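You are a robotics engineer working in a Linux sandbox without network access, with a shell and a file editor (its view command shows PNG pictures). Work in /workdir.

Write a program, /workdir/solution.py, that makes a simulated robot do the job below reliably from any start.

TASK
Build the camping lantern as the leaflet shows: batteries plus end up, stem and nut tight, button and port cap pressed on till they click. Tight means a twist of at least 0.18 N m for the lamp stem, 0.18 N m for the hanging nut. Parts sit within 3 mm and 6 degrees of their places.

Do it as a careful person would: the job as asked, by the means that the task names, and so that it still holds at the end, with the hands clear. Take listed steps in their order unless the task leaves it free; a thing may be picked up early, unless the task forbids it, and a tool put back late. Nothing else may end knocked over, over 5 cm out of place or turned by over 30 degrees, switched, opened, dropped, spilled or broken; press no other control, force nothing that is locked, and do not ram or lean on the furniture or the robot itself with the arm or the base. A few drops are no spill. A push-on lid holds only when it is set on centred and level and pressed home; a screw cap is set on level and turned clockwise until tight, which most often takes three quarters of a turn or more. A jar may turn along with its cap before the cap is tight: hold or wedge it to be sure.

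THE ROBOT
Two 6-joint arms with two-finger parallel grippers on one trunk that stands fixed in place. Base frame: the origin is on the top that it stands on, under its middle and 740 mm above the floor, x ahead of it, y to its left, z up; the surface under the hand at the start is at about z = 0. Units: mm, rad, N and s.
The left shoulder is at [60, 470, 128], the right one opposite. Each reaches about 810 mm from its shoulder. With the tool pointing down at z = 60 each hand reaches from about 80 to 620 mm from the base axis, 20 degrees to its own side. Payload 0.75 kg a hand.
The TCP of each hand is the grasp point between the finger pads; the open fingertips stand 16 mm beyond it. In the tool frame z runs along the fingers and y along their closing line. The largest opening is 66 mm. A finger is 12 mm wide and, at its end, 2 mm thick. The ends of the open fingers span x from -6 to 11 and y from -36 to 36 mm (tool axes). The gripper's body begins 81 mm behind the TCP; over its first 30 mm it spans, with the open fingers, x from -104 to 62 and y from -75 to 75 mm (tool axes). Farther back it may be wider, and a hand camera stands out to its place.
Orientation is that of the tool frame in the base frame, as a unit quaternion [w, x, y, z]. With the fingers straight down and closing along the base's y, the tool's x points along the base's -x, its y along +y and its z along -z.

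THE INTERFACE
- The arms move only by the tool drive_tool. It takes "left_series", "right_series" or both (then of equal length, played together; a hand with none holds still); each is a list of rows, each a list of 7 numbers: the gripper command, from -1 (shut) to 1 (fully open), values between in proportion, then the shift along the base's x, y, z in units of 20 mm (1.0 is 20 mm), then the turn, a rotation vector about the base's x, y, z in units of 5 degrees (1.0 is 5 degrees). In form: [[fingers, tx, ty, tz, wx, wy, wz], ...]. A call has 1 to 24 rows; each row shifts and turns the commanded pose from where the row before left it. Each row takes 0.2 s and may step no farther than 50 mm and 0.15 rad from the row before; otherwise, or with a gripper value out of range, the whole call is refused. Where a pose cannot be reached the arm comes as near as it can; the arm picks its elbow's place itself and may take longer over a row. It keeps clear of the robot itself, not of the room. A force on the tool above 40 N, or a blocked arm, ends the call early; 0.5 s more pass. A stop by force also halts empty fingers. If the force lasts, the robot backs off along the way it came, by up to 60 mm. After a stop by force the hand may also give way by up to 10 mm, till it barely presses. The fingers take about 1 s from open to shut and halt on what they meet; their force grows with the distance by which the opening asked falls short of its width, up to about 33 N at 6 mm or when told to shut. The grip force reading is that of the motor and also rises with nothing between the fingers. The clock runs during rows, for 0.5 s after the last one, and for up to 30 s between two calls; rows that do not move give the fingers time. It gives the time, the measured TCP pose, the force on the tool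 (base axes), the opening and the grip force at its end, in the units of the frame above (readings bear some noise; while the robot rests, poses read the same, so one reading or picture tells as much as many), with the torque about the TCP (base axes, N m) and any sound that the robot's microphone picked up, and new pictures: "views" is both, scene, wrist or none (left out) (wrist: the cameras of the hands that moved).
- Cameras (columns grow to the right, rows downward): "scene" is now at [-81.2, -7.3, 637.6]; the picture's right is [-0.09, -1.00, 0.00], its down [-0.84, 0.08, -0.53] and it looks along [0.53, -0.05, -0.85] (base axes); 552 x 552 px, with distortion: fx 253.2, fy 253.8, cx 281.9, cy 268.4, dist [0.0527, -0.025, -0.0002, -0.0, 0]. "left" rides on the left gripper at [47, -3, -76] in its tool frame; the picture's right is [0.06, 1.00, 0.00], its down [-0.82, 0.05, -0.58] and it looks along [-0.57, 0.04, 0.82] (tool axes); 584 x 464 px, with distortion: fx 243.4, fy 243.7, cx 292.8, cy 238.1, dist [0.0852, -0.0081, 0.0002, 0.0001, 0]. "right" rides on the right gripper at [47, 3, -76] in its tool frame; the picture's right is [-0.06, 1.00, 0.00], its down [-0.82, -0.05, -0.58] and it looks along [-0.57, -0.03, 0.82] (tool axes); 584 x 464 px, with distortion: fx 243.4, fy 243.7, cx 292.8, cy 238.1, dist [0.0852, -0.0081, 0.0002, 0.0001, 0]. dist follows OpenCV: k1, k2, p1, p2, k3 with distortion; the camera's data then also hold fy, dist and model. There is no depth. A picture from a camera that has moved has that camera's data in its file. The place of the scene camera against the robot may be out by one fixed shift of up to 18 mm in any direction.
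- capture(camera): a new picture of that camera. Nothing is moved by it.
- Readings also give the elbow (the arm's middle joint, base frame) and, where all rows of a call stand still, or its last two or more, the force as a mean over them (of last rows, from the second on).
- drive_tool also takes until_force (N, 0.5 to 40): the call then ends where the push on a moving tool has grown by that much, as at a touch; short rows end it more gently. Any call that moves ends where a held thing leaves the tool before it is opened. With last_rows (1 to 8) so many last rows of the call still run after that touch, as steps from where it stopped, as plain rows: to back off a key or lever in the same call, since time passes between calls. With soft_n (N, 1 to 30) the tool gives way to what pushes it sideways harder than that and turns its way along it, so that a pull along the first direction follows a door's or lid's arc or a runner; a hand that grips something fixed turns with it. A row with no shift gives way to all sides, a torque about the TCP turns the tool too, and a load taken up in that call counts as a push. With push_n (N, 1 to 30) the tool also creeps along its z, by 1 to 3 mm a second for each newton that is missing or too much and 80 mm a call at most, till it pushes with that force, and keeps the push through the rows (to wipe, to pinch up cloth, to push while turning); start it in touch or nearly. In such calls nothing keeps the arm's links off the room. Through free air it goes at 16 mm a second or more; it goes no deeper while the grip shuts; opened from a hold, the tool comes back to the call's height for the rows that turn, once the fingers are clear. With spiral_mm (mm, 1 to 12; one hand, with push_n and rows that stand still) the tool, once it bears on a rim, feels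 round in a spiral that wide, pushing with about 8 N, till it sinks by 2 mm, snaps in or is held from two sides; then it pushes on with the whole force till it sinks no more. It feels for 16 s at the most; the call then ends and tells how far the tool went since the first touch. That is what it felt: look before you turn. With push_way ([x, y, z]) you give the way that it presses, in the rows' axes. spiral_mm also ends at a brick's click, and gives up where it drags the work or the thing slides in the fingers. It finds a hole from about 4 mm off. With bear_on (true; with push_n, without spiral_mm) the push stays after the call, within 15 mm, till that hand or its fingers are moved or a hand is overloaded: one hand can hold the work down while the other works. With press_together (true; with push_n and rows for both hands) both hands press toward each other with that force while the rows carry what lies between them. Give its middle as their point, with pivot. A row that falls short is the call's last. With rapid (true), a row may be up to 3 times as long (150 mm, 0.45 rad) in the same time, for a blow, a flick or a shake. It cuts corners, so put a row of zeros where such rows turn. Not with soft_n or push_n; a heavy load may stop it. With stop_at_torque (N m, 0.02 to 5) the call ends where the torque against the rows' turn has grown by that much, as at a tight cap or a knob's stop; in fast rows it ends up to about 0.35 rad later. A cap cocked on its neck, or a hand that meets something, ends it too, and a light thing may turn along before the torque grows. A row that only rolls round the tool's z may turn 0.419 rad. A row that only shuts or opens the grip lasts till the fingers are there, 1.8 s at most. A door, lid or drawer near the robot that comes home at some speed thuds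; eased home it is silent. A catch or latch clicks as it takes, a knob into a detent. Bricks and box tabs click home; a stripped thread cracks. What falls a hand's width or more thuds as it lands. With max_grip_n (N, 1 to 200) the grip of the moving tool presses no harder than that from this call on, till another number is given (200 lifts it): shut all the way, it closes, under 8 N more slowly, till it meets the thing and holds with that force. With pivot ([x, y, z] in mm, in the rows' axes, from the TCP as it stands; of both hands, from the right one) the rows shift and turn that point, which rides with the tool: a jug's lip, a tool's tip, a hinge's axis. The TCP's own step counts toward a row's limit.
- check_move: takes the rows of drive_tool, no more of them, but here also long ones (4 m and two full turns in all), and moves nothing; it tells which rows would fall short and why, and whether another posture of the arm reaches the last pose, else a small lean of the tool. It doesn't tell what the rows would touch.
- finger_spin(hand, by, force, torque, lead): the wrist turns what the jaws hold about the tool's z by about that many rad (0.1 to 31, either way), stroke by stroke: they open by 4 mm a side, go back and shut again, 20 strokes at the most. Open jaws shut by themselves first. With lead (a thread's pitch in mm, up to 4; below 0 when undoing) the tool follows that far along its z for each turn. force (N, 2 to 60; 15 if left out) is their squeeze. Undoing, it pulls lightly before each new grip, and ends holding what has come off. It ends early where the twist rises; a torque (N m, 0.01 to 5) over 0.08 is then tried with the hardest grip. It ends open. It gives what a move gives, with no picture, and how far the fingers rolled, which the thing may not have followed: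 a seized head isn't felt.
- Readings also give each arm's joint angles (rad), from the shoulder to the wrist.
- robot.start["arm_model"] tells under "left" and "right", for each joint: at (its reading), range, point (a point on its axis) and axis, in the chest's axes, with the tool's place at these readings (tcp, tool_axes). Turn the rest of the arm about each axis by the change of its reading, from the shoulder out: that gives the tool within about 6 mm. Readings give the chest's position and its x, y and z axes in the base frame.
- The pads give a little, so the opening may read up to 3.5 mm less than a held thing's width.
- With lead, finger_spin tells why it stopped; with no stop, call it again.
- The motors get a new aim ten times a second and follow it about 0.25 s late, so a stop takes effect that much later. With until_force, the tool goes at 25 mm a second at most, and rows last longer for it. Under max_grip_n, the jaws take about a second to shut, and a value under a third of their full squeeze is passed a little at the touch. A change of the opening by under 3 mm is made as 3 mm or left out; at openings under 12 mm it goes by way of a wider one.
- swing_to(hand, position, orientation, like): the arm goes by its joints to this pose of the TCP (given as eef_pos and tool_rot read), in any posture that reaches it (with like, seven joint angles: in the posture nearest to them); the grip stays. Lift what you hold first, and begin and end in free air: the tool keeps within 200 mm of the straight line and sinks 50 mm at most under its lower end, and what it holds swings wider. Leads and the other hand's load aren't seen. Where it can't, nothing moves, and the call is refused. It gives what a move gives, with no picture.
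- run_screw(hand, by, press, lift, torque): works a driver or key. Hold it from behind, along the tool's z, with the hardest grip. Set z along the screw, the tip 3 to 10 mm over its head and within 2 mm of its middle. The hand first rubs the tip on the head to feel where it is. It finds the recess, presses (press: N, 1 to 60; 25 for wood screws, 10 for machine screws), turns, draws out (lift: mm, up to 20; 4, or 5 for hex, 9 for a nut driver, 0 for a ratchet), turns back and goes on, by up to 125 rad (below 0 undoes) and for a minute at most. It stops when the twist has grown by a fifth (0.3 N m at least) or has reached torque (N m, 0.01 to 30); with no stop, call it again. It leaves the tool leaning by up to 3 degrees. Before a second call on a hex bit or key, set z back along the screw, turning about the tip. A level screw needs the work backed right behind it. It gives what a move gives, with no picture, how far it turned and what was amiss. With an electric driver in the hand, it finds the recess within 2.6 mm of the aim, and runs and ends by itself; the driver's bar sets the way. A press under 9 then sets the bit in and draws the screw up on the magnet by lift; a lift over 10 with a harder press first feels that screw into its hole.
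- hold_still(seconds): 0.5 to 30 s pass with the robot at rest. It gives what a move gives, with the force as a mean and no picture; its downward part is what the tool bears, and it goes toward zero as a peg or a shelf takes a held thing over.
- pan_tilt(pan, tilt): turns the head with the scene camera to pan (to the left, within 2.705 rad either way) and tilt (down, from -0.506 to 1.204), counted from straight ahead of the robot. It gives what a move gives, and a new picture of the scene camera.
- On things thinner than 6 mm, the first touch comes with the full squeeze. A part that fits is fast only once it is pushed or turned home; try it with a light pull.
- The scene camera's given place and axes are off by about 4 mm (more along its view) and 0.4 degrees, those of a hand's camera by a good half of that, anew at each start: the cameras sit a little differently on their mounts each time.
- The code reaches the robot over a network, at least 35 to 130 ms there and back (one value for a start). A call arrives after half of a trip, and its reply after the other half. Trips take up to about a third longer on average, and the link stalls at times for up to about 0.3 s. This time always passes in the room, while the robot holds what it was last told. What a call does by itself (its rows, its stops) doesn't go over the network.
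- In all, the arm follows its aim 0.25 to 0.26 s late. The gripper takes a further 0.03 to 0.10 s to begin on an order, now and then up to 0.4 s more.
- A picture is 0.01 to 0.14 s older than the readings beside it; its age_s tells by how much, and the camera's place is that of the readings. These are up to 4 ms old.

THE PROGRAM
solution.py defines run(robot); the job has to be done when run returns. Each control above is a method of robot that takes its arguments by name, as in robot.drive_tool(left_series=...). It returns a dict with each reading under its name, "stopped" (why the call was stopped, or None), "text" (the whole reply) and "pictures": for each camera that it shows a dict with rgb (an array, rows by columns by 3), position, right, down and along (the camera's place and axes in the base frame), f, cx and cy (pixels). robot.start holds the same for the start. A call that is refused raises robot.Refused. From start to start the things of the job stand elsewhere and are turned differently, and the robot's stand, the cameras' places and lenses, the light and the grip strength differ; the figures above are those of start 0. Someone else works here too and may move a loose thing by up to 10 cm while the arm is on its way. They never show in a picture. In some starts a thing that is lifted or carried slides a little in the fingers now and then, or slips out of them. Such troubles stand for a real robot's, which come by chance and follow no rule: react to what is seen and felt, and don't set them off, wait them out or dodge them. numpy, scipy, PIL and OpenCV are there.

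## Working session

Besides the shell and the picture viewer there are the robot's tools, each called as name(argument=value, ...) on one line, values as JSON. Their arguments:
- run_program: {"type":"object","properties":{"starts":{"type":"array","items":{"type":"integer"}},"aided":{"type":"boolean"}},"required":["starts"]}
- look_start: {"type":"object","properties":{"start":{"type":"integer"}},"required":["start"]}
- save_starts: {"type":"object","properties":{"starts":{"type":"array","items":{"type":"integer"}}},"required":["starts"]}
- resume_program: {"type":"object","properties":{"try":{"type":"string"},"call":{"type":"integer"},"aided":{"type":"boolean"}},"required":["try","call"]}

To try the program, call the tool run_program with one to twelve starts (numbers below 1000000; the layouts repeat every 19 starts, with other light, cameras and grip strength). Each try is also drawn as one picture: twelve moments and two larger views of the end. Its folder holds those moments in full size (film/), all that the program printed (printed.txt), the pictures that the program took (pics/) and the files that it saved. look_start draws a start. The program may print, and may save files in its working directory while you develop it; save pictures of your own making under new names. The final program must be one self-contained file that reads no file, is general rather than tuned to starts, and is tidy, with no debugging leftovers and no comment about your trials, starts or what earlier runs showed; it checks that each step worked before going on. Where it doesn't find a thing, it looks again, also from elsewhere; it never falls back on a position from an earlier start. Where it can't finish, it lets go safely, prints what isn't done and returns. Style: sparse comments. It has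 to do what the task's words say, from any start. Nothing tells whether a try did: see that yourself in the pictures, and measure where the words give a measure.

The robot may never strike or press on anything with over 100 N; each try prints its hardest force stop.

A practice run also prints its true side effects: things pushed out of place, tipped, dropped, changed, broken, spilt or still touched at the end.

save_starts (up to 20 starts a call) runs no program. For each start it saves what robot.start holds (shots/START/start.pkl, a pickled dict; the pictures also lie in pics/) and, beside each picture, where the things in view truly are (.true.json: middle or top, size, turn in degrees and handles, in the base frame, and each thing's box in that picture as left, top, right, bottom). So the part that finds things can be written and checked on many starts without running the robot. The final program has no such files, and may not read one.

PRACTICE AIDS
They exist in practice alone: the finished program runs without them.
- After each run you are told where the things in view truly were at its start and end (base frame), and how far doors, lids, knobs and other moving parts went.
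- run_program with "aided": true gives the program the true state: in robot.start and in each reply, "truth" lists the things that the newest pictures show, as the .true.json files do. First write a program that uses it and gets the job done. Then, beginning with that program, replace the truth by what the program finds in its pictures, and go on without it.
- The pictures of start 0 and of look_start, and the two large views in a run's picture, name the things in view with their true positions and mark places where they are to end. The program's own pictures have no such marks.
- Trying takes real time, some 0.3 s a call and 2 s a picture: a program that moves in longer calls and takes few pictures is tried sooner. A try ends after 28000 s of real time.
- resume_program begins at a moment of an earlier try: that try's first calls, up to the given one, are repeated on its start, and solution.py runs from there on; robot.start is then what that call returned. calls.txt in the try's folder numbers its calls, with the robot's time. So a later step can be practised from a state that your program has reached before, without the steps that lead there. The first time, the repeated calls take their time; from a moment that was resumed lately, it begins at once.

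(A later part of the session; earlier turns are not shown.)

```bash
cd /workdir; cat src/e_arm.py
```

```text
# ---------------------------------------------------------------- arms

SLACK = np.array([0.15, 0.25, 0.25, 0.25, 0.3, 0.25]) * DEG
SAG = np.array([0, 0.8, 0.8, 1, 1, 0]) * DEG
FINGER_EDGES = [((-4.08, 0.8, 8.24), (-23.22, 6.12, -44.62)), ((7.6, 0.07, 15.94), (2.22, -0.02, 15.76)),
                ((16.87, 20.51, -25.96), (9.66, 4.68, 10.17))]
FINGER_HULL = np.array([(-4, 0.8, 8), (2, 0, 16), (7.6, 0, 16), (9.7, 4.7, 10), (-32, 8, -68), (-32, 40, -68),
                        (22, 31, -50), (22, 8, -58)])
MIRROR = np.array([1, -1, 1])
FINGER_BOXES = np.array([(-5, 10, 0, 6, 6, 16), (-10, 14, 1, 13, -8, 6), (-17, 18, 2, 21, -27, -8),
                         (-27, 23, 4, 32, -81, -27)], float).reshape(-1, 3, 2)
HAND_BOXES = np.array([(-22, 18, -76, 76, -108, -81), (-45, 15, -22, 22, -140, -85), (-130, -45, -25, 25, -140, -96),
                       (15, 62, -24, 24, -102, -72), (-42, 42, -42, 42, -235, -140)], float).reshape(-1, 3, 2)
FIXTURES = [hoops((52, 0), (52, 20), (52, 40)), np.vstack([hoops((34, z)) - X * z / 3 for z in range(0, 400, 20)])] + [
    hoops(*circles) + (x, y, 0) for y in (-470, 470)
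    for x, *circles in ((60, (110, 0), (110, 15)), (60, (75, 40), (75, 70), (75, 100)), (-80, (65, 0), (65, 75)))]
KEEP_OUT = [np.vstack([circle(r, z, 60, y, 48)[0] for z in range(90, 200, 20) for y in (-470, 470)]
                      + [circle(52, z, -z / 3, 0, 20)[0] for z in range(60, 400, 20)])
            for r in (116, 104)]  # where the robot lets no hand go, with and without room to spare
PLAY = np.array([0.11, 0.21, 0.13, 0.1, 0.17, 0.1]) * DEG
STILL = np.array([0.05, 0.15, 0.1, 0.15, 0.15, 0.4]) * DEG
FINE = np.array([0.4, 0.4, 0.7, 0.4 * DEG, 0.4 * DEG, 0.8 * DEG])
DETOUR = np.array([0.3, 0.3, 0.3, 0.4, 0.2, 0.7])
ROW = np.repeat([20, 5 * DEG], 3)
REST = np.zeros(6)
PAD = np.array([2.5, 0, 8])  # the middle of a grip in the tool frame
TIP = np.array([8.5, 0, 16])


def hand_boxes(width):
    finger = FINGER_BOXES + Y[:, None] * min(width, 66) / 2
    return np.vstack([finger, np.sort(finger * MIRROR[:, None]), HAND_BOXES])


HAND_CLOUD = box_cloud(hand_boxes(60))
LINK_CLOUD = corners((-24, 24) * 3)


class Limb(Node):
    """Where an arm's tool truly is: the read joint angles plus lasting and passing errors."""

    def __init__(self, state, name, start):
        self.state, self.name, self.q = state, name, None
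        self.shoulder = np.array([60, 470 if name == 'left' else -470, 128.0])
        self.offset, self.sag, self.slack = state.add(np.full(6, 2 * DEG)), state.add(SAG), state.add(SLACK)
        self.read(start)
        lens = inv(self.reading) @ camera_frame(start['pictures'][name])
        self.camera = Camera(state, self, lens, np.array([2.5, 2.5, 2.5, 0.3 * DEG, 0.3 * DEG, 0.3 * DEG]))

    def read(self, reply):
        w, x, y, z = reply[self.name + '_tool_rot']
        self.reading = frame(reply[self.name + '_eef_pos'], Rotation.from_quat([x, y, z, w]).as_matrix())
        q = inverse(self.shoulder, self.reading, strict=False)
        if self.q is not None:
            self.state.fade(self.slack, SLACK, np.exp(-norm(q - self.q) / 2))
        self.q, self.width = q, reply[self.name + '_width']
        tool, axes, points = forward(self.shoulder, q)
        self.lever = np.cross(carry(tool, -100 * Z) - points, axes)[:, 2] / 300

    @property
    def error(self):
        return self.state.x[self.offset] + self.state.x[self.sag] * self.lever + self.state.x[self.slack]

    def pose(self):
        return forward(self.shoulder, self.q + self.error)[0]

    def gain(self):
        _, axes, points = forward(self.shoulder, self.q + self.error)
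        G = np.zeros((6, len(self.state.x)))
        G[:, self.offset] = G[:, self.slack] = np.hstack([np.cross(points, axes), axes]).T
        G[:, self.sag] = G[:, self.offset] * self.lever
        return G

    def cloud(self, q):
        """Points all over the arm at true joint angles q."""
        tool, _, joints = forward(self.shoulder, q)
        links = [p + LINK_CLOUD for a, b in (joints[1:3], joints[2:4]) for p in np.linspace(a, b, 10)]
        return np.vstack(links + [carry(tool, HAND_CLOUD)])

    def pieces(self):
        """Point sets whose hulls make up the arm."""
        tool, _, joints = forward(self.shoulder, self.q + self.error)
        ball = corners((-28, 28) * 3)
        links = [np.vstack([a + (b - a) * f + ball for f in (t, t + 0.25)])
                 for a, b in (joints[1:3], joints[2:4]) for t in (0, 0.25, 0.5, 0.75)]
        finger = FINGER_HULL + Y * self.width / 2
        return [carry(tool, p) for p in (finger, finger * MIRROR, *map(corners, HAND_BOXES))] + links

    def mask(self, view):
        for points in self.pieces()[:2 if view.camera is self.camera else None]:
            view.cover(points, 2)

    def fit_fingers(self, view):
        """Find how the camera sits on the hand from the edges of the open fingers."""
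        p, t = (np.vstack(v)[::2] for v in zip(*[segment(a, b) for a, b in FINGER_EDGES]))
        p = p + Y * self.width / 2
        points = carry(self.pose(), np.vstack([p, p * MIRROR]))
        tangents = np.vstack([t, -t * MIRROR]) @ self.pose()[:3, :3].T
        state, start = self.state, self.state.x.copy()
        G = self.gain() - self.camera.gain()
        S = G @ state.P @ G.T
        for reach in (20, 16, 12, 9, 6, 4, 3, 3):
            uv, normals = view.trace(points, tangents)
            target, weight = view.edges(uv, -normals, reach, from_dark=True)
            miss, J = ((target - uv) * normals).sum(1), view.motion(points, normals)
            Jw = J.T * weight * view.shows(points) / (1 + (miss / (0.25 * reach)) ** 2)
            blend = inv(np.eye(6) + Jw @ J @ S)
            state.x = start + state.P @ G.T @ blend @ Jw @ (miss + J @ G @ (state.x - start))
        good = np.mean((weight * (abs(miss) < 1))[view.shows(points)]) > 0.6
        if good:
            state.P = state.P - state.P @ G.T @ blend @ Jw @ J @ G @ state.P
        else:
            state.x = start
        return good


def between(A, B, f):
    return frame(A[:3, 3] + f * (B[:3, 3] - A[:3, 3]), rot(f * rotvec(B[:3, :3] @ A[:3, :3].T)) @ A[:3, :3])


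def apart(A, B):
    return norm(B[:3, 3] - A[:3, 3]), norm(rotvec(B[:3, :3] @ A[:3, :3].T))


def tool_at(point, azimuth, pitch=0):
    R = heading(azimuth, pitch)
    return frame(point - R @ PAD, R)


class Arm(Limb):
    """An arm that moves to true poses, round whatever stands in its way."""

    def __init__(self, job, name):
        super().__init__(job.world.state, name, job.robot.start)
        self.job, self.lag, self.opening, self.load = job, np.zeros(6), 66, None
        side = np.sign(self.shoulder[1])
        self.home = tool_at(np.array([310, 500 * side, 290]), 0.12 * side)

    def joints(self, T):
        return inverse(self.shoulder, T)

    def outward(self, point):
        return bearing(point - self.shoulder)

    def facing(self, point, distance, R):
        """The pose with these axes in which the camera sees the point between the fingers."""
        return frame(point - R @ (self.camera.relative()[:3, 3] + distance * unit(Z - 0.3 * X)), R)

    def play(self, q, way):
        """How far friction makes each joint trail its aim when it turns that way."""
        reach = norm((forward(self.shoulder, q)[2][3] - self.shoulder)[:2])
        return np.where(way > 0, PLAY, -PLAY - np.array([0, 0.002 * reach - 0.25, 0.33, 0, 0, 0]) * DEG)

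    def send(self, steps, **options):
        rows = [[min(self.opening / 33 - 1, 1.0), *map(float, step / ROW)] for step in steps]
        return self.job.call('drive_tool', **{self.name + '_series': rows}, **options)

    def drive(self, path, rest=1, **options):
        """Take the joints through these readings, aiming past each by what friction holds back."""
        q, aim, rows = self.q, forward(self.shoulder, self.q + self.lag)[0], []
        start, moving = self.q, np.ptp([q, *path], axis=0) > STILL
        for goal in path:
            self.lag = np.where(moving, self.play(goal, goal - q), self.lag)
            q, last, aim = goal, aim, forward(self.shoulder, goal + self.lag)[0]
            distance, angle = apart(last, aim)
            n = int(max(distance / 48, angle / 0.145)) + 1
            rows += [np.r_[(aim - last)[:3, 3], rotvec(aim[:3, :3] @ last[:3, :3].T)] / n] * n
        rows += [REST] * rest
        for i in range(0, len(rows), 24):
            reply = self.send(rows[i:i + 24], **options)
            if 'out of reach' in reply['text']:
                self.lag = np.zeros(6)
                raise Trouble(f'the {self.name} arm fell short')
            if reply['stopped']:
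                break
        stuck = np.clip(self.lag + q - self.q, self.play(q, -PLAY), PLAY)
        self.lag = np.where(abs(self.q - start) > 0.08 * DEG, self.lag, stuck)
        if reply['stopped'] and 'push_n' not in options:
            self.lag = np.zeros(6)
            raise Trouble(f"the {self.name} arm {reply['stopped']}")
        return reply

    def line(self, T, step=20, **options):
        """Move straight to a true tool pose."""
        start = self.pose()
        distance, angle = apart(start, T)
        n = int(max(distance, angle * 250) / step) + 3
        return self.drive([inverse(self.shoulder, between(start, T, (i + 1) / n), False) - self.error
                           for i in range(n)], **options)

    def correct(self, point, shift, R):
        """Shift a point of the tool a little and turn it towards R, if possible without reversing shoulder or elbow."""
        now, axes, joints = forward(self.shoulder, self.q + self.error)
        J = (np.hstack([np.cross(axes, carry(now, point) - joints), axes]) / FINE).T
        wanted, options = np.r_[shift, 0.7 * rotvec(R @ now[:3, :3].T)] / FINE, []
        for free in itertools.product((0, 1), repeat=2):
            A = J * (1, *free, 1, 1, 1)
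            step = np.linalg.solve(A.T @ A + np.eye(6) / (1.5 * DEG) ** 2, A.T @ wanted)
            options.append((wanted @ (wanted - A @ step) + 3 * (step * self.lag < 0)[1:3].sum(), step))
        step = min(options, key=lambda option: option[0])[1]
        return self.drive([self.q + step * f for f in (1 / 3, 2 / 3, 1)])

    def settle(self, T, point=PAD, within=0.6):
        """Correct until the given point of the tool is where T puts it."""
        for leeway in np.arange(1, 3, 0.15):
            miss = carry(T, point) - carry(self.pose(), point)
            if norm(miss * (1, 1, 0.5)) < within * leeway and apart(self.pose(), T)[1] < 1.3 * DEG * leeway:
                return
            if leeway > 1.8 and miss[2] < -3:
                return self.relax()
            self.correct(point, 0.7 * miss, T[:3, :3])

    def feed(self, T, point, step, give=7):
        """Lower a point of the tool to where T puts it, keeping it in line. False if something stops it short."""
        strain, target, forces = 0, carry(T, point), []
        while (miss := target - carry(self.pose(), point))[2] < -0.5 and strain <= give:
            if norm(miss[:2]) > 25:
                raise Trouble(f'the {self.name} hand is far off its line')
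            down = np.clip(-miss[2], 1.5, 2.5 if strain else step)
            forces.append(self.correct(point, np.r_[0.65 * miss[:2], -down], T[:3, :3])[self.name + '_ft_force'][2])
            sunk = (target - miss - carry(self.pose(), point))[2]
            strain = 0 if sunk > 0.4 * down and strain < 5 else strain + down - sunk
            strain = max(strain, forces[-1] - min(forces) - 15)
        if strain > 3:
            self.relax()
        return strain <= give

    def push(self, force, **options):
        """Press down with a force, then ease off."""
        reply = self.drive([], rest=4 if options else 10, push_n=force, push_way=[0, 0, -1], **options)
        if not reply['stopped']:
            self.relax()

    def relax(self):
        """Stop pressing: a move that is ended by force makes the measured pose the commanded one."""
        self.send([np.r_[1.5 * Z, 0, 0, 0]] * 12, until_force=0.5)
        self.lag = np.zeros(6)

    def shift(self, by):
        """Move by a vector, leaning the tool outward if the reach demands it."""
        T, bend = shifted(self.pose(), by), min(self.q[2] + self.error[2], JOINT_MIN[2]) - 0.03
        leaning = (frame(T[:3, 3], rot(level(self.q[0] - PI / 2) * a) @ T[:3, :3]) for a in np.arange(0, 0.4, 0.02))
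        self.line(next((P for P in leaning if inverse(self.shoulder, P, False)[2] > bend), T))

    def set_jaws(self, width, force=200):
        self.opening = width
        return self.drive([], rest=4 if force > 8 else 9, max_grip_n=force)

    def obstacles(self, ignore=(), alone=False):
        clouds = [carry(t.pose(), t.shape.cloud) for t in self.job.world.things
                  if t.known and t not in ignore and not (self.load and self.load in (t, t.parent))]
        other = [arm.cloud(arm.q + arm.error) for arm in self.job.arms if arm is not self and not alone]
        return np.vstack(clouds + FIXTURES + other + [self.job.backdrop()])

    def clearance(self, q, cloud, width, under_way=False):
        """The least gap between the arm at true joint angles q and the cloud or the table."""
        tool, _, joints = forward(self.shoulder, q)
        boxes = hand_boxes(width)
        local = carry(inv(tool), np.vstack([cloud, self.job.keep_out]))
        gaps = [box_gap(local[norm(local + 70 * Z, axis=1) < 230], boxes)]
        lowest = np.minimum(boxes[..., 0] * tool[2, :3], boxes[..., 1] * tool[2, :3]).sum(1) + tool[2, 3]
        gaps += [lowest[0 if under_way else 8:].min() - 5, level(q[0]) @ (joints[3] - self.shoulder) - 50]
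        high = cloud[cloud[:, 2] > 105]
        for a, b in (joints[1:3], joints[2:4]):
            along = np.clip((high - a) @ (b - a) / 300 ** 2, 0, 1)[:, None]
            gaps.append(norm(high - a - along * (b - a), axis=1).min() - 35)
        if under_way and self.load:
            shape, T = self.load.shape, tool @ self.load.relative()
            local = carry(inv(T), cloud)
            x, y, z = local.T
            gaps.append(np.hypot((np.hypot(x, y) - shape.radius).clip(0), np.maximum(-z, z - shape.height).clip(0)).min())
            gaps += [carry(T, shape.cloud)[:, 2].min(), box_gap(local, shape.boxes)]
        return min(gaps)

    def sweep(self, *stops):
        """Joint angles at short steps along straight lines in joint space."""
        path = []
        for a, b in zip(stops, stops[1:]):
            n = int(max(norm((b - a)[:3] * (500, 500, 400)) / 30, abs(b - a).max() / 0.11)) + 1
            path += [a + (b - a) * (i + 1) / n for i in range(n)]
        return path

    def raised(self, q, height):
        """The posture with the tool at this height, drawn in as far as the reach demands."""
        T = forward(self.shoulder, q)[0]
        for inward in range(0, 300, 20):
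            up = self.joints(shifted(T, Z * max(height - T[2, 3], 0) - level(q[0]) * inward))
            if up is not None and up[2] >= min(q[2] - 0.01, 0.75):
                return up
        return q

    def detour(self, start, goal, free):
        """A free path between two postures, found by growing a random tree from each; None if they don't meet."""
        def grow(tree, target):
            branch = min(tree, key=lambda b: norm((b[-1] - target) / DETOUR))
            for q in itertools.takewhile(free, self.sweep(branch[-1], target)):
                tree.append(branch := branch + [q])
            return branch
        trees, chance = ([[start]], [[goal]]), self.job.chance
        hubs = [self.raised(start, 300), self.raised(goal, 300), self.joints(self.home)]
        scattered = chance.normal(chance.dirichlet((1, 1, 1), 120) @ hubs, DETOUR)
        for i, target in enumerate([*hubs, *scattered.clip(JOINT_MIN + DETOUR, JOINT_MAX - DETOUR)]):
            a = grow(trees[i % 2], target)
            b = grow(trees[1 - i % 2], a[-1])
            if np.allclose(a[-1], b[-1]):
                return b + a[::-1] if i % 2 else a + b[::-1]

    def travel(self, T):
        """Move to a pose in free air."""
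        now, goal, cloud = self.q + self.error, self.joints(T), self.obstacles()
        if goal is None:
            raise NoWay('a pose is out of reach')

        def gap(q):
            return self.clearance(q, cloud, self.width if self.load else self.opening, True)
        rising = (self.raised(now, self.at[2] + rise) for rise in range(20, 101, 20))
        start = max([now, *itertools.takewhile(lambda q: gap(q) > min(gap(now), 4) - 1, rising)], key=lambda q: min(gap(q), 15))
        wanted, best, chosen = min(25, 0.8 * gap(start), 0.8 * gap(goal)), 2, None
        for height in (0, 120, 170, 220, 270, 320, 370):
            path = self.sweep(start, self.raised(start, height), self.raised(goal, height), goal)
            if not (chosen and best >= wanted) and all(gap(q) > best for q in path):
                best, chosen = min(map(gap, path)), path
        for margin in wanted * np.array([1, 0.6, 0.3]):
            if margin > best and (path := self.detour(start, goal, lambda q: gap(q) >= margin)):
                best, chosen = margin, path
        if chosen is None:
            raise NoWay(f'the {self.name} arm finds no free way')
        self.drive([q - self.error for q in self.sweep(now, start)[:-1] + chosen])
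```

```bash
cd /workdir; cat src/f_job.py; cat src/g_skills.py | head -200
```

```text
# ---------------------------------------------------------------- looking

KINDS = ['leaflet', 'base', 'hood', 'cover', 'rack', 'stem', *['rod'] * 4, 'reflector', 'diffuser', *['battery'] * 4, 'seal',
         'nut', 'button', 'cap', 'globe']
TOPPLING = ['button', 'cap', 'battery', 'stem', 'diffuser', 'globe', 'rod', 'nut']
SLIDE = np.array([0.5, 0.1, 1, 0.005, 0.02, 0.01])


class Lookout:
    """The robot with its cameras, and what it knows of the table."""

    def __init__(self, robot):
        self.robot, self.world, self.pan, self.keep_out = robot, World(), None, KEEP_OUT[0]
        self.clicks, self.failures, self.chance = 0, 0, np.random.default_rng(0)
        self.arms = [Arm(self, name) for name in ('left', 'right')]
        self.scene = Camera(self.world.state, None, camera_frame(robot.start['pictures']['scene']),
                            np.array([10, 10, 10, 0.5 * DEG, 0.5 * DEG, 0.5 * DEG]))
        self.things = [self.world.add(kind) for kind in KINDS]
        self.base, self.rack = self.one('base'), self.one('rack')
        for thing, place in zip(self.every('stem') + self.every('rod'), [(0, 0)] + SOCKETS):
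            thing.put(self.rack, upright(*place, RACK_BOARD[5]), np.zeros(6))
            thing.found = True
        self.one('nut').tumbled = True

    def every(self, kind):
        return [t for t in self.things if t.kind == kind]

    def one(self, kind):
        return self.every(kind)[0]

    def other(self, arm):
        return self.arms[arm is self.arms[0]]

    def backdrop(self):
        """Points on the leaflet's stand and on the wall behind it."""
        leaflet = self.one('leaflet')
        T = upright(*leaflet.at, bearing(leaflet.pose()[:3, 0])) if leaflet.known else upright(480, 0)
        stand = grid(range(0, 181, 20), (-170, 170), range(5, 246, 20))
        wall = grid([215], range(-800, 800, 30), range(0, 450, 30))
        return carry(T, np.vstack([stand[stand[:, 2] < 10 + 1.4 * stand[:, 0]], wall]))

    def call(self, name, **arguments):
        try:
            reply = getattr(self.robot, name)(**arguments)
        except self.robot.Refused as refusal:
            raise Trouble(f'{name} was refused: {refusal}') from None
        self.clicks += 'snap' in str(reply.get('heard'))
        if 'left_eef_pos' in reply:
            for arm in self.arms:
                arm.read(reply)
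        for arm in self.arms:
            if arm.load and arm.width < 0.5 * arm.held_width:
                arm.held_width, arm.lag = 0, np.zeros(6)
                raise Trouble(f'the {arm.load.kind} slipped in the fingers')
        return reply

    def picture(self, arm=None):
        """A new view from an arm's camera or from the scene camera."""
        name = arm.name if arm else 'scene'
        view = View(self.call('capture', camera=name)['pictures'][name], arm.camera if arm else self.scene)
        for a in self.arms:
            a.mask(view)
        if not arm:
            for points in FIXTURES:
                view.cover(points, 3)
        return view

    def turn_head(self, pan):
        if pan != self.pan:
            T = camera_frame(self.call('pan_tilt', pan=pan, tilt=1.05)['pictures']['scene'])
            self.scene.local, self.scene.pivot, self.pan = T, frame(T[:3, 3]), pan
            self.world.state.loosen(self.scene.index, np.array([2, 2, 2, 0.2 * DEG, 0.2 * DEG, 0.2 * DEG]))

    def park(self, arm):
        if apart(arm.pose(), arm.home)[0] > 40:
            arm.travel(arm.home)

    def look(self, arm=None, first=None):
        """Take a picture and follow every thing in it. Returns the view and, by thing, whether it was seen."""
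        view, seen = self.picture(arm), {}
        if arm and arm.load:
            self.world.state.loosen(arm.load.index, SLIDE * (1 + 2 * (arm.load.kind == 'seal')))
        for thing in sorted(self.things, key=lambda t: (t.kind == 'globe', t is not first)):
            if thing.known and not (thing.fitted and thing.shape.belly) and (not arm or norm(thing.middle - arm.camera.at) < 420):
                seen[thing] = self.world.fit(view, thing)
        return view, seen

    def find_rack(self, view, near, within):
        """The rack is told from the rods and stem that it still holds."""
        held = [t for t in self.things if t.parent is self.rack]
        self.rack.shape = rack_shape([tuple(t.local[:2, 3]) for t in held])
        found = self.world.search(view, self.rack, [standing('rack')], near, within)
        self.rack.shape = SHAPES['rack']
        for thing in held:
            tilt = 0.015 * (thing.kind == 'rod')
            thing.put(self.rack, thing.local, np.array([1.5, 1.5, 0, tilt, tilt, 0]))
        return found

    def find(self, view, thing, within=np.inf):
        near = thing.middle
        if thing is self.rack:
            return self.find_rack(view, near, within)
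        if thing.kind == 'rod':
            if view.camera is not self.scene:
                thing.found = bool(thing.parent and self.world.fit(view, thing)) or self.world.search_rod(view, thing)
            return thing.found
        may_lie = thing.kind in TOPPLING and (thing.tumbled or thing.lies)
        found = self.world.search(view, thing, [standing(thing.kind)] + [lying(thing.kind)] * may_lie, near, within)
        thing.tumbled |= may_lie
        return found

    def follow(self, arm, thing):
        """Make sure that the hand camera sees the thing where it is thought to be."""
        self.world.state.loosen((thing.parent or thing).index, 2 * JOSTLE * (1, 1, 0, 0, 0, 0.3))
        view, seen = self.look(arm, thing)
        if not seen.get(thing):
            lost = thing.parent if thing.parent and not seen.get(thing.parent) else thing
            was, lost.found = lost.at, False
            if not self.find(view, lost, 170) or norm(lost.at - was) > 12 or lost.tumbled:
                raise Trouble(f'the {thing.kind} is not where it was')

    def glance(self):
        """Check the loose things with the scene camera, and look for those that have gone."""
        for thing in self.things:
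            self.world.state.loosen(thing.index, 0.5 * JOSTLE * (not thing.parent))
        view, seen = self.look()
        for thing in self.things:
            if not thing.found:
                self.find(view, thing)
            elif not thing.parent and seen.get(thing) is False:
                thing.found = False
                self.find(view, thing, 140)
                thing.found = True

    def survey(self):
        """Clear the arms away and look over the table, turning the head for whatever is missing."""
        for arm in sorted(self.arms, key=lambda arm: -arm.at[2]) * 2:
            with contextlib.suppress(NoWay):
                self.park(arm)
        for pan in (0, 0.45, -0.45):
            self.turn_head(pan)
            self.glance()
            if all(thing.found or thing.kind == 'rod' for thing in self.things):
                break

    def wake(self):
        for arm in self.arms:
            arm.fit_fingers(View(self.robot.start['pictures'][arm.name], arm.camera))
            arm.drive(arm.sweep(arm.q, arm.raised(arm.q, 270)))


# ---------------------------------------------------------------- handling

GRIPS = {  # height on the thing when it stands and when it lies, width there, squeeze
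    'base': (62, 0, 8, 200), 'button': (14, 12, 25, 25), 'cap': (14, 11, 18, 10), 'battery': (43, 41, 26, 200),
    'cover': (38, 0, 50, 200), 'stem': (60, 55, 25, 200), 'seal': (12.5, 0, 4.5, 200), 'diffuser': (62, 58, 36, 15),
    'globe': (96, 96, 56, 20), 'rod': (147, 145, 6, 200), 'reflector': (19.5, 0, 29, 200), 'hood': (36, 0, 44, 200),
    'nut': (14, 16, 33, 200)}
ASIDE = {'stem': (1.8, 0, 0), 'nut': (1.8, 0, 0), 'seal': (3, 27.8, 0)}
LENGTHS = {'battery': 50, 'button': 18, 'cap': 16, 'nut': 46}  # of what can be gripped by its ends


def grip_point(thing):
    return Z * (LENGTHS[thing.kind] / 2 if thing.endwise else GRIPS[thing.kind][int(thing.lies)])


def grip_width(thing):
    return LENGTHS[thing.kind] if thing.endwise else GRIPS[thing.kind][2]


def grip(kind, point, azimuth, pitch):
    """The tool pose that holds a thing with this point on its axis; the seal is held by its wall."""
    return tool_at(np.maximum(point, (-np.inf, -np.inf, 10)) + heading(azimuth) @ ASIDE.get(kind, (0, 0, 0)), azimuth, pitch)


class Handler(Lookout):
    """Taking things up and setting them down."""

    def effort(self, arm, T, rise, width, cloud):
        """How awkward it is to come down to a tool pose from rise above it. After failures, chance has a say."""
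        path = [arm.joints(shifted(T, Z * h)) for h in np.linspace(0, rise, int(rise / 25) + 2)]
        gap = all(q is not None for q in path) and min(arm.clearance(q, cloud, width) for q in path)
        if gap <= 2:
            return np.inf
        elbow, wrist = np.min(path, 0)[[2, 4]]
        return 20 / min(gap, 25) + 0.3 / min(wrist, 0.8) + 0.5 / (elbow - 0.35) + abs(path[0][5]) / 2.6 \
            + self.failures * self.chance.uniform(0, 0.7)

    def azimuths(self, arm, point):
        return self.base.yaw + (round((arm.outward(point) - self.base.yaw) / (15 * DEG)) + np.arange(-11, 12)) * 15 * DEG

    def taking(self, arm, thing, azimuth, pitch, cloud, T):
        """The effort to grip the thing at T."""
        point = carry(T, grip_point(thing))
        return self.effort(arm, grip(thing.kind, point, azimuth, pitch), self.overhead(thing) + 50, grip_width(thing) + 16, cloud)

    def overhead(self, thing):
        """How far above their grip the fingers are clear of the thing."""
        top = GRIPS[thing.kind][2] / 2 if thing.lies else thing.shape.height - grip_point(thing)[2]
        return top + 10

    def make_way(self, arm, point):
        if norm((self.other(arm).at - point)[:2]) < 250:
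            self.park(self.other(arm))

    def pick(self, arm, thing, azimuth, pitch):
        clear, point, yaw = self.overhead(thing), grip_point(thing), thing.yaw

        def above(rise):
            T = grip(thing.kind, carry(thing.pose(), point), azimuth + (thing.yaw - yaw) * thing.lies, pitch)
            return shifted(T, Z * rise)
        self.make_way(arm, thing.at)
        arm.opening = grip_width(thing) + 16
        back = shifted(above(clear + 50), -70 * np.sin(max(pitch, 0)) * level(azimuth))
        arm.travel(back if self.effort(arm, back, 0, 66, arm.obstacles()) < 8 else above(clear + 50))
        self.follow(arm, thing)
        arm.line(above(clear + 14))
        self.follow(arm, thing)
        arm.settle(above(clear + 3), within=2)
        arm.line(above(4), rest=3)
        self.look(arm, thing)
        arm.settle(above(0), within=0.7)
        thing.rest, thing.source = np.eye(4) if thing.parent else thing.pose(), (thing.parent, thing.relative())
        self.close(arm, thing)
        if thing is not self.base:
            arm.shift(Z * 60)
            self.look(arm, thing)

    def close(self, arm, thing):
        width = grip_width(thing)
        arm.set_jaws(0, GRIPS[thing.kind][3])
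        if not max(width - 6, 1) < arm.width < width + 3:
            arm.set_jaws(width + 16)
            raise Trouble(f'the {thing.kind} is not in the grip')
        if thing.lies:  # the jaws turn it square
            turn, point = wrap(4 * (bearing(arm.pose()[:3, 1]) - thing.yaw)) / 4, grip_point(thing)
            thing.local = thing.local @ frame(point, rot(thing.local[2, :3] * turn)) @ frame(-point)
        thing.pass_to(arm, np.array([0.3, 2, 0.3, 0.01, 0.01, 0.01]), PAD)
        thing.pin(grip_point(thing), arm, Y, -ASIDE.get(thing.kind, (0, 0))[1], 0.3)
        arm.load, arm.held_width, thing.fitted = thing, arm.width, False

    def holding(self, arm, foot, azimuth):
        """The tool pose that stands the held thing upright with its foot at the given point."""
        T = inv(arm.load.relative())
        return upright(*foot, azimuth + PI / 2 - bearing(T[:3, 1])) @ T

    def release(self, arm, by=11):
        """Slacken the grip before opening it, so that the thing gets no kick."""
        thing, arm.load = arm.load, None
        thing.put(None, thing.pose(), np.zeros(6))
        arm.set_jaws(0, 1)
        arm.set_jaws(grip_width(thing) + (6 if thing.kind == 'seal' else by), 1)
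        arm.drive([], max_grip_n=200)
        thing.endwise = False

    def hindering(self, thing, margin, *poses):
        """What lies within margin of the thing at or between these poses; None stands for the robot itself."""
        sides = ConvexHull(np.vstack([carry(T, thing.shape.cloud)[:, :2] for T in poses])).equations
        clouds = {t: carry(t.pose(), t.shape.cloud) for t in self.things if t.known and thing not in (t, t.parent)}
        return [t for t, cloud in {None: np.vstack(FIXTURES), **clouds}.items()
                if ((cloud[:, :2] @ sides[:, :2].T + sides[:, 2]).max(1) < margin).any()]

    def drag(self, arm, T):
        """Slide the held base, which is too heavy to lift, to the pose T."""
        try:
            for _ in range(3):
                arm.line(shifted(T, Z) @ inv(self.base.relative()), step=8)
        finally:
            arm.relax()
            self.release(arm, 24)
            self.base.put(None, upright(*self.base.at[:2], 0, self.base.yaw), 4 * JOSTLE)
            arm.shift(Z * 80)
            self.park(arm)
            self.base.found = False

    def set_down(self, arm, T):
        """Put the held thing down in the pose T."""
        thing = arm.load
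        self.make_way(arm, T[:3, 3])
        arm.travel(shifted(T, Z * 60) @ inv(thing.relative()))
        self.look(arm, thing)
        arm.feed(shifted(T, Z * (35 if thing.kind == 'rod' else 12)) @ inv(thing.relative()), thing.relative()[:3, 3], 20)
        arm.feed(shifted(T, Z * -8) @ inv(thing.relative()), thing.relative()[:3, 3], 3, give=4)
        self.release(arm, 16)
        thing.put(None, T, 4 * JOSTLE * (1, 1, 1, 1, 1, thing.lies), thing.middle)
        arm.shift(Z * (self.overhead(thing) + 30))

    def lay_aside(self, arm):
        """Put the held thing back into the rack, or down on the nearest free place."""
        thing, cloud = arm.load, arm.obstacles(alone=True)
        if thing.source[0] is self.rack:
            self.set_down(arm, self.rack.pose() @ thing.source[1])
            return thing.put(*thing.source, JOSTLE)
        for T in self.places(thing, range(0, 360, 30)):
            if not self.hindering(thing, 20, T) and self.effort(arm, T @ inv(thing.relative()), 60, 66, cloud) < 8:
                return self.set_down(arm, T)
        raise Trouble(f'no room for the {thing.kind}')

    def grips(self, arm, thing, cloud):
        """The cost, azimuth and pitch of each way in which an arm can take a thing up."""
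        square = thing.yaw + thing.endwise * PI / 2
        azimuths = square + np.radians([0, -20, 20, 180, 160, 200]) if thing.lies else self.azimuths(arm, thing.at)
        for azimuth, pitch in itertools.product(azimuths, np.arange(-40, 61, 10) * DEG):
            if (cost := self.taking(arm, thing, azimuth, pitch, cloud, thing.pose())) < np.inf:
                yield cost + 2 * abs(pitch) + 10 * thing.lies * abs(np.sin(azimuth - square)), azimuth, pitch

    def move(self, thing, goals):
        """Bring the thing to the first of these poses that an arm can reach. False if there is no way."""
        clouds = {arm: arm.obstacles([thing], alone=True) for arm in self.arms}
        for thing.endwise in (False, thing.lies and thing.kind in LENGTHS):
            if grips := [(arm, *way) for arm in self.arms for way in self.grips(arm, thing, clouds[arm])]:
                break
        for T in itertools.islice(goals, 40 * bool(grips)):
            turn = rotvec(T[:3, :3] @ thing.pose()[:3, :3].T)[2]
            pull = unit(T[:3, 3] - thing.at) * (thing is self.base)  # best borne by a pad, not by friction
            costs = [cost + self.taking(arm, thing, azimuth + turn, pitch, clouds[arm], T) + abs(level(azimuth) @ pull)
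                     for arm, cost, azimuth, pitch in grips]
            if min(costs) < np.inf:
                arm, _, azimuth, pitch = grips[np.argmin(costs)]
                self.pick(arm, thing, azimuth, pitch)
                (self.drag if thing is self.base else self.set_down)(arm, T)
                self.survey()
                return True
        thing.endwise = False
        return False

    def shoves(self, thing, distance):
        """The ways to push a thing into the open with the shut fingertips: an arm and its poses at start and end."""
        own, middle = carry(thing.pose(), thing.shape.cloud), thing.middle * (1, 1, 0)
        clouds = {arm: arm.obstacles([thing], alone=True) for arm in self.arms}
        around = cKDTree(clouds[self.arms[0]])

        def room(way):
            return np.minimum([around.query(own + way * d)[0].min() for d in np.linspace(0, distance, 6)], 30)
        ways = [way for way in level(np.arange(0, 360, 15) * DEG) if room(way).min() > min(room(way)[0] - 4, 10)]
        for way in sorted(ways, key=lambda way: norm(middle + way * distance - 300 * X) - room(way).sum()):
            rear = middle + way * ((own - middle) @ way).min() + 4 * Z
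            for pitch, arm in itertools.product(np.radians([0, 25, -15, -30, 50, -40]), self.arms):
                for R in (heading(azimuth, pitch) for azimuth in self.azimuths(arm, middle)):
                    start, end = (frame(rear + way * d - R @ (3, 0, 14), R) for d in (-12, distance - 5))
                    if self.effort(arm, start, 50, 0, np.vstack([clouds[arm], own])) < np.inf \
                            and self.effort(arm, end, 50, 0, clouds[arm]) < np.inf:
                        yield arm, start, end

    def shove(self, thing, distance=45):
        """Push a thing away from what hems it in. False if there is no way."""
        was, (arm, start, end) = thing.middle, next(self.shoves(thing, distance), [None] * 3)
        if arm:
            self.make_way(arm, was)
            arm.opening = 20
            arm.travel(shifted(start, Z * 50))
```

```bash
cd /workdir; sed -n 201,400p src/g_skills.py
```

```text
            self.follow(arm, thing)
            arm.set_jaws(0)
            arm.feed(shifted(start, thing.middle - was), PAD, 12)
            arm.line(shifted(end, thing.middle - was), step=3)
            way, thing.tumbled = unit((end - start)[:3, 3]), thing.kind in TOPPLING
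            thing.put(None, shifted(thing.pose(), way * (distance - 5)), 8 * JOSTLE)
            arm.shift(Z * 50 - 10 * way)
        return bool(arm)

    def clear_away(self, thing, distance, *poses):
        """Move a loose part to a free place at a distance from these poses."""
        if thing.tumbled:
            self.hunt(thing)
        distant = (T for T in self.places(thing) if min(apart(T, P)[0] for P in poses) > distance + thing.shape.radius)
        return self.move(thing, (T for T in distant if not self.hindering(thing, 35, T)))

    def places(self, thing, turns=(0,), step=20):
        """Poses of the thing all over the middle of the table, the nearest first."""
        rest = thing.rest if thing.parent else thing.pose()
        spots = sorted(grid(range(130, 460, step), range(-360, 361, step), [rest[2, 3]]), key=lambda p: norm(p - thing.at))
        return (frame(p, rot(Z * turn * DEG) @ rest[:3, :3]) for p in spots for turn in turns)

    def screened(self, arm, T, point, margin):
        """Whether a thing hides the point from the camera of the arm at T."""
        sight = [point, carry(T, arm.camera.relative()[:3, 3])]
        rays = [(t.shape, *carry(inv(t.pose()), sight)) for t in self.things if t.known and not t.held]
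        return any(shape.hides(p[None], eye, margin)[0] for shape, p, eye in rays)

    def post(self, arm, point, work, across=None):
        """Put the idle hand, clear of the other's poses of work, where it sees the point square to a direction."""
        across = np.cross(Z, work[0][:3, 1]) if across is None else across
        worker, best, chosen = self.other(arm), np.inf, None
        cloud = np.vstack([arm.obstacles()] + [worker.cloud(inverse(worker.shoulder, T, False)) for T in work]
                          + [carry(T @ worker.load.relative(), worker.load.shape.cloud) for T in work if worker.load])
        for distance, pitch, turn in itertools.product((170, 200, 240), range(70, 0, -10), range(-60, 61, 20)):
            R = heading(arm.outward(point) + turn * DEG, pitch * DEG)
            T = arm.facing(point, distance, R)
            q = arm.joints(T)
            cost = abs(turn) / 6 + abs(pitch - 45) + distance / 2 + 120 * (1 - abs(R[:, 1] @ across))
            if cost < best and q is not None and q[4] > 0.35 and T[2, 3] > 50 and arm.clearance(q, cloud, 66) > 25:
                if (cost := cost + 60 * self.screened(arm, T, point + 15 * Z, 3)) < best:
                    best, chosen = cost, T
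        if chosen is None:
            return self.park(arm)
        arm.opening = 66
        arm.travel(chosen)

    def hover(self, point, distance, axis=np.zeros(3)):
        """A hand's view of the point, if possible a free one from above and square to the given axis."""
        best, chosen = np.inf, None
        for arm in self.arms:
            cloud = arm.obstacles(alone=True)
            for azimuth, pitch in itertools.product(self.azimuths(arm, point), (10, 0, 25, 40, -20)):
                T = arm.facing(point, distance, heading(azimuth, pitch * DEG))
                cost = abs(pitch - 10) / 30 + 4 * abs(level(azimuth) @ axis)
                if cost < best and (cost := cost + self.effort(arm, T, 0, 66, cloud)) < best:
                    if (cost := cost + 5 * self.screened(arm, T, point + 10 * Z, 8)) < best:
                        best, chosen = cost, (arm, T)
        if chosen:
            arm, T = chosen
            arm.opening = 66
            with contextlib.suppress(NoWay):
                self.park(self.other(arm))
                arm.travel(T)
                return self.look(arm)[0]

    def examine(self, thing):
        """Look closely at how a thing rests, and turn it on its side if it is upside down. False if it isn't there."""
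        for _ in range(3):
            thing.found = False
            view = self.hover(thing.middle, 125 + 1.3 * thing.shape.span, thing.pose()[:3, 2] * thing.lies)
            if not view or not self.find(view, thing, 60):
                return False
            wrong = self.world.wrong_way_round(view, thing)
            if wrong and not thing.lies:
                self.lay_over(thing)
            elif wrong is not None:
                if wrong:
                    thing.swap_ends()
                thing.tumbled = False
                return True
        raise Trouble(f'the ends of the {thing.kind} cannot be told apart')

    def hunt(self, thing):
        """Search with the hands' cameras, first where the thing was last seen and then all over the table."""
        thing.tumbled, last = True, thing.middle * (1, 1, 0)
        if thing.found and self.examine(thing):
            return
        for spot in [last] + sorted(grid((120, 340, 560), (-450, -170, 170, 450), [0]), key=lambda p: norm(p - last)):
            view = self.hover(spot, 330)
            if view and self.find(view, thing) and self.examine(thing):
                return
        raise Trouble(f'the {thing.kind} is nowhere to be seen')

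    def lay_over(self, thing, pitch=55 * DEG):
        ways = [(self.taking(arm, thing, azimuth, pitch, arm.obstacles([thing], alone=True), thing.pose()), arm, azimuth)
                for arm in self.arms for azimuth in self.azimuths(arm, thing.at)]
        cost, arm, azimuth = min(ways, key=lambda way: way[0])
        if cost == np.inf:
            return self.move(thing, (T for T in self.places(thing, step=60) if not self.hindering(thing, 70, T)))
        thing.tumbled = False
        self.pick(arm, thing, azimuth, pitch)
        thing.tumbled = True
        thing.rest = frame(Z * thing.shape.radius, heading(azimuth, pitch - PI / 2) @ thing.relative()[:3, :3])
        self.lay_aside(arm)

    def calibrate(self, arm):
        """Look at the base from several sides, which shows the errors of the arm's joints."""
        self.survey()
        for turn, height in ((0, 200), (-70, 150), (70, 150)):
            azimuth = arm.outward(self.base.at) + turn * DEG
            for pitch in np.arange(0, 60, 10) * DEG:
                T = tool_at(self.base.at + Z * height - 40 * level(azimuth), azimuth, pitch)
                if self.effort(arm, T, 0, 66, arm.obstacles()) < 3:
                    arm.travel(T)
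                    self.follow(arm, self.base)
                    break
```

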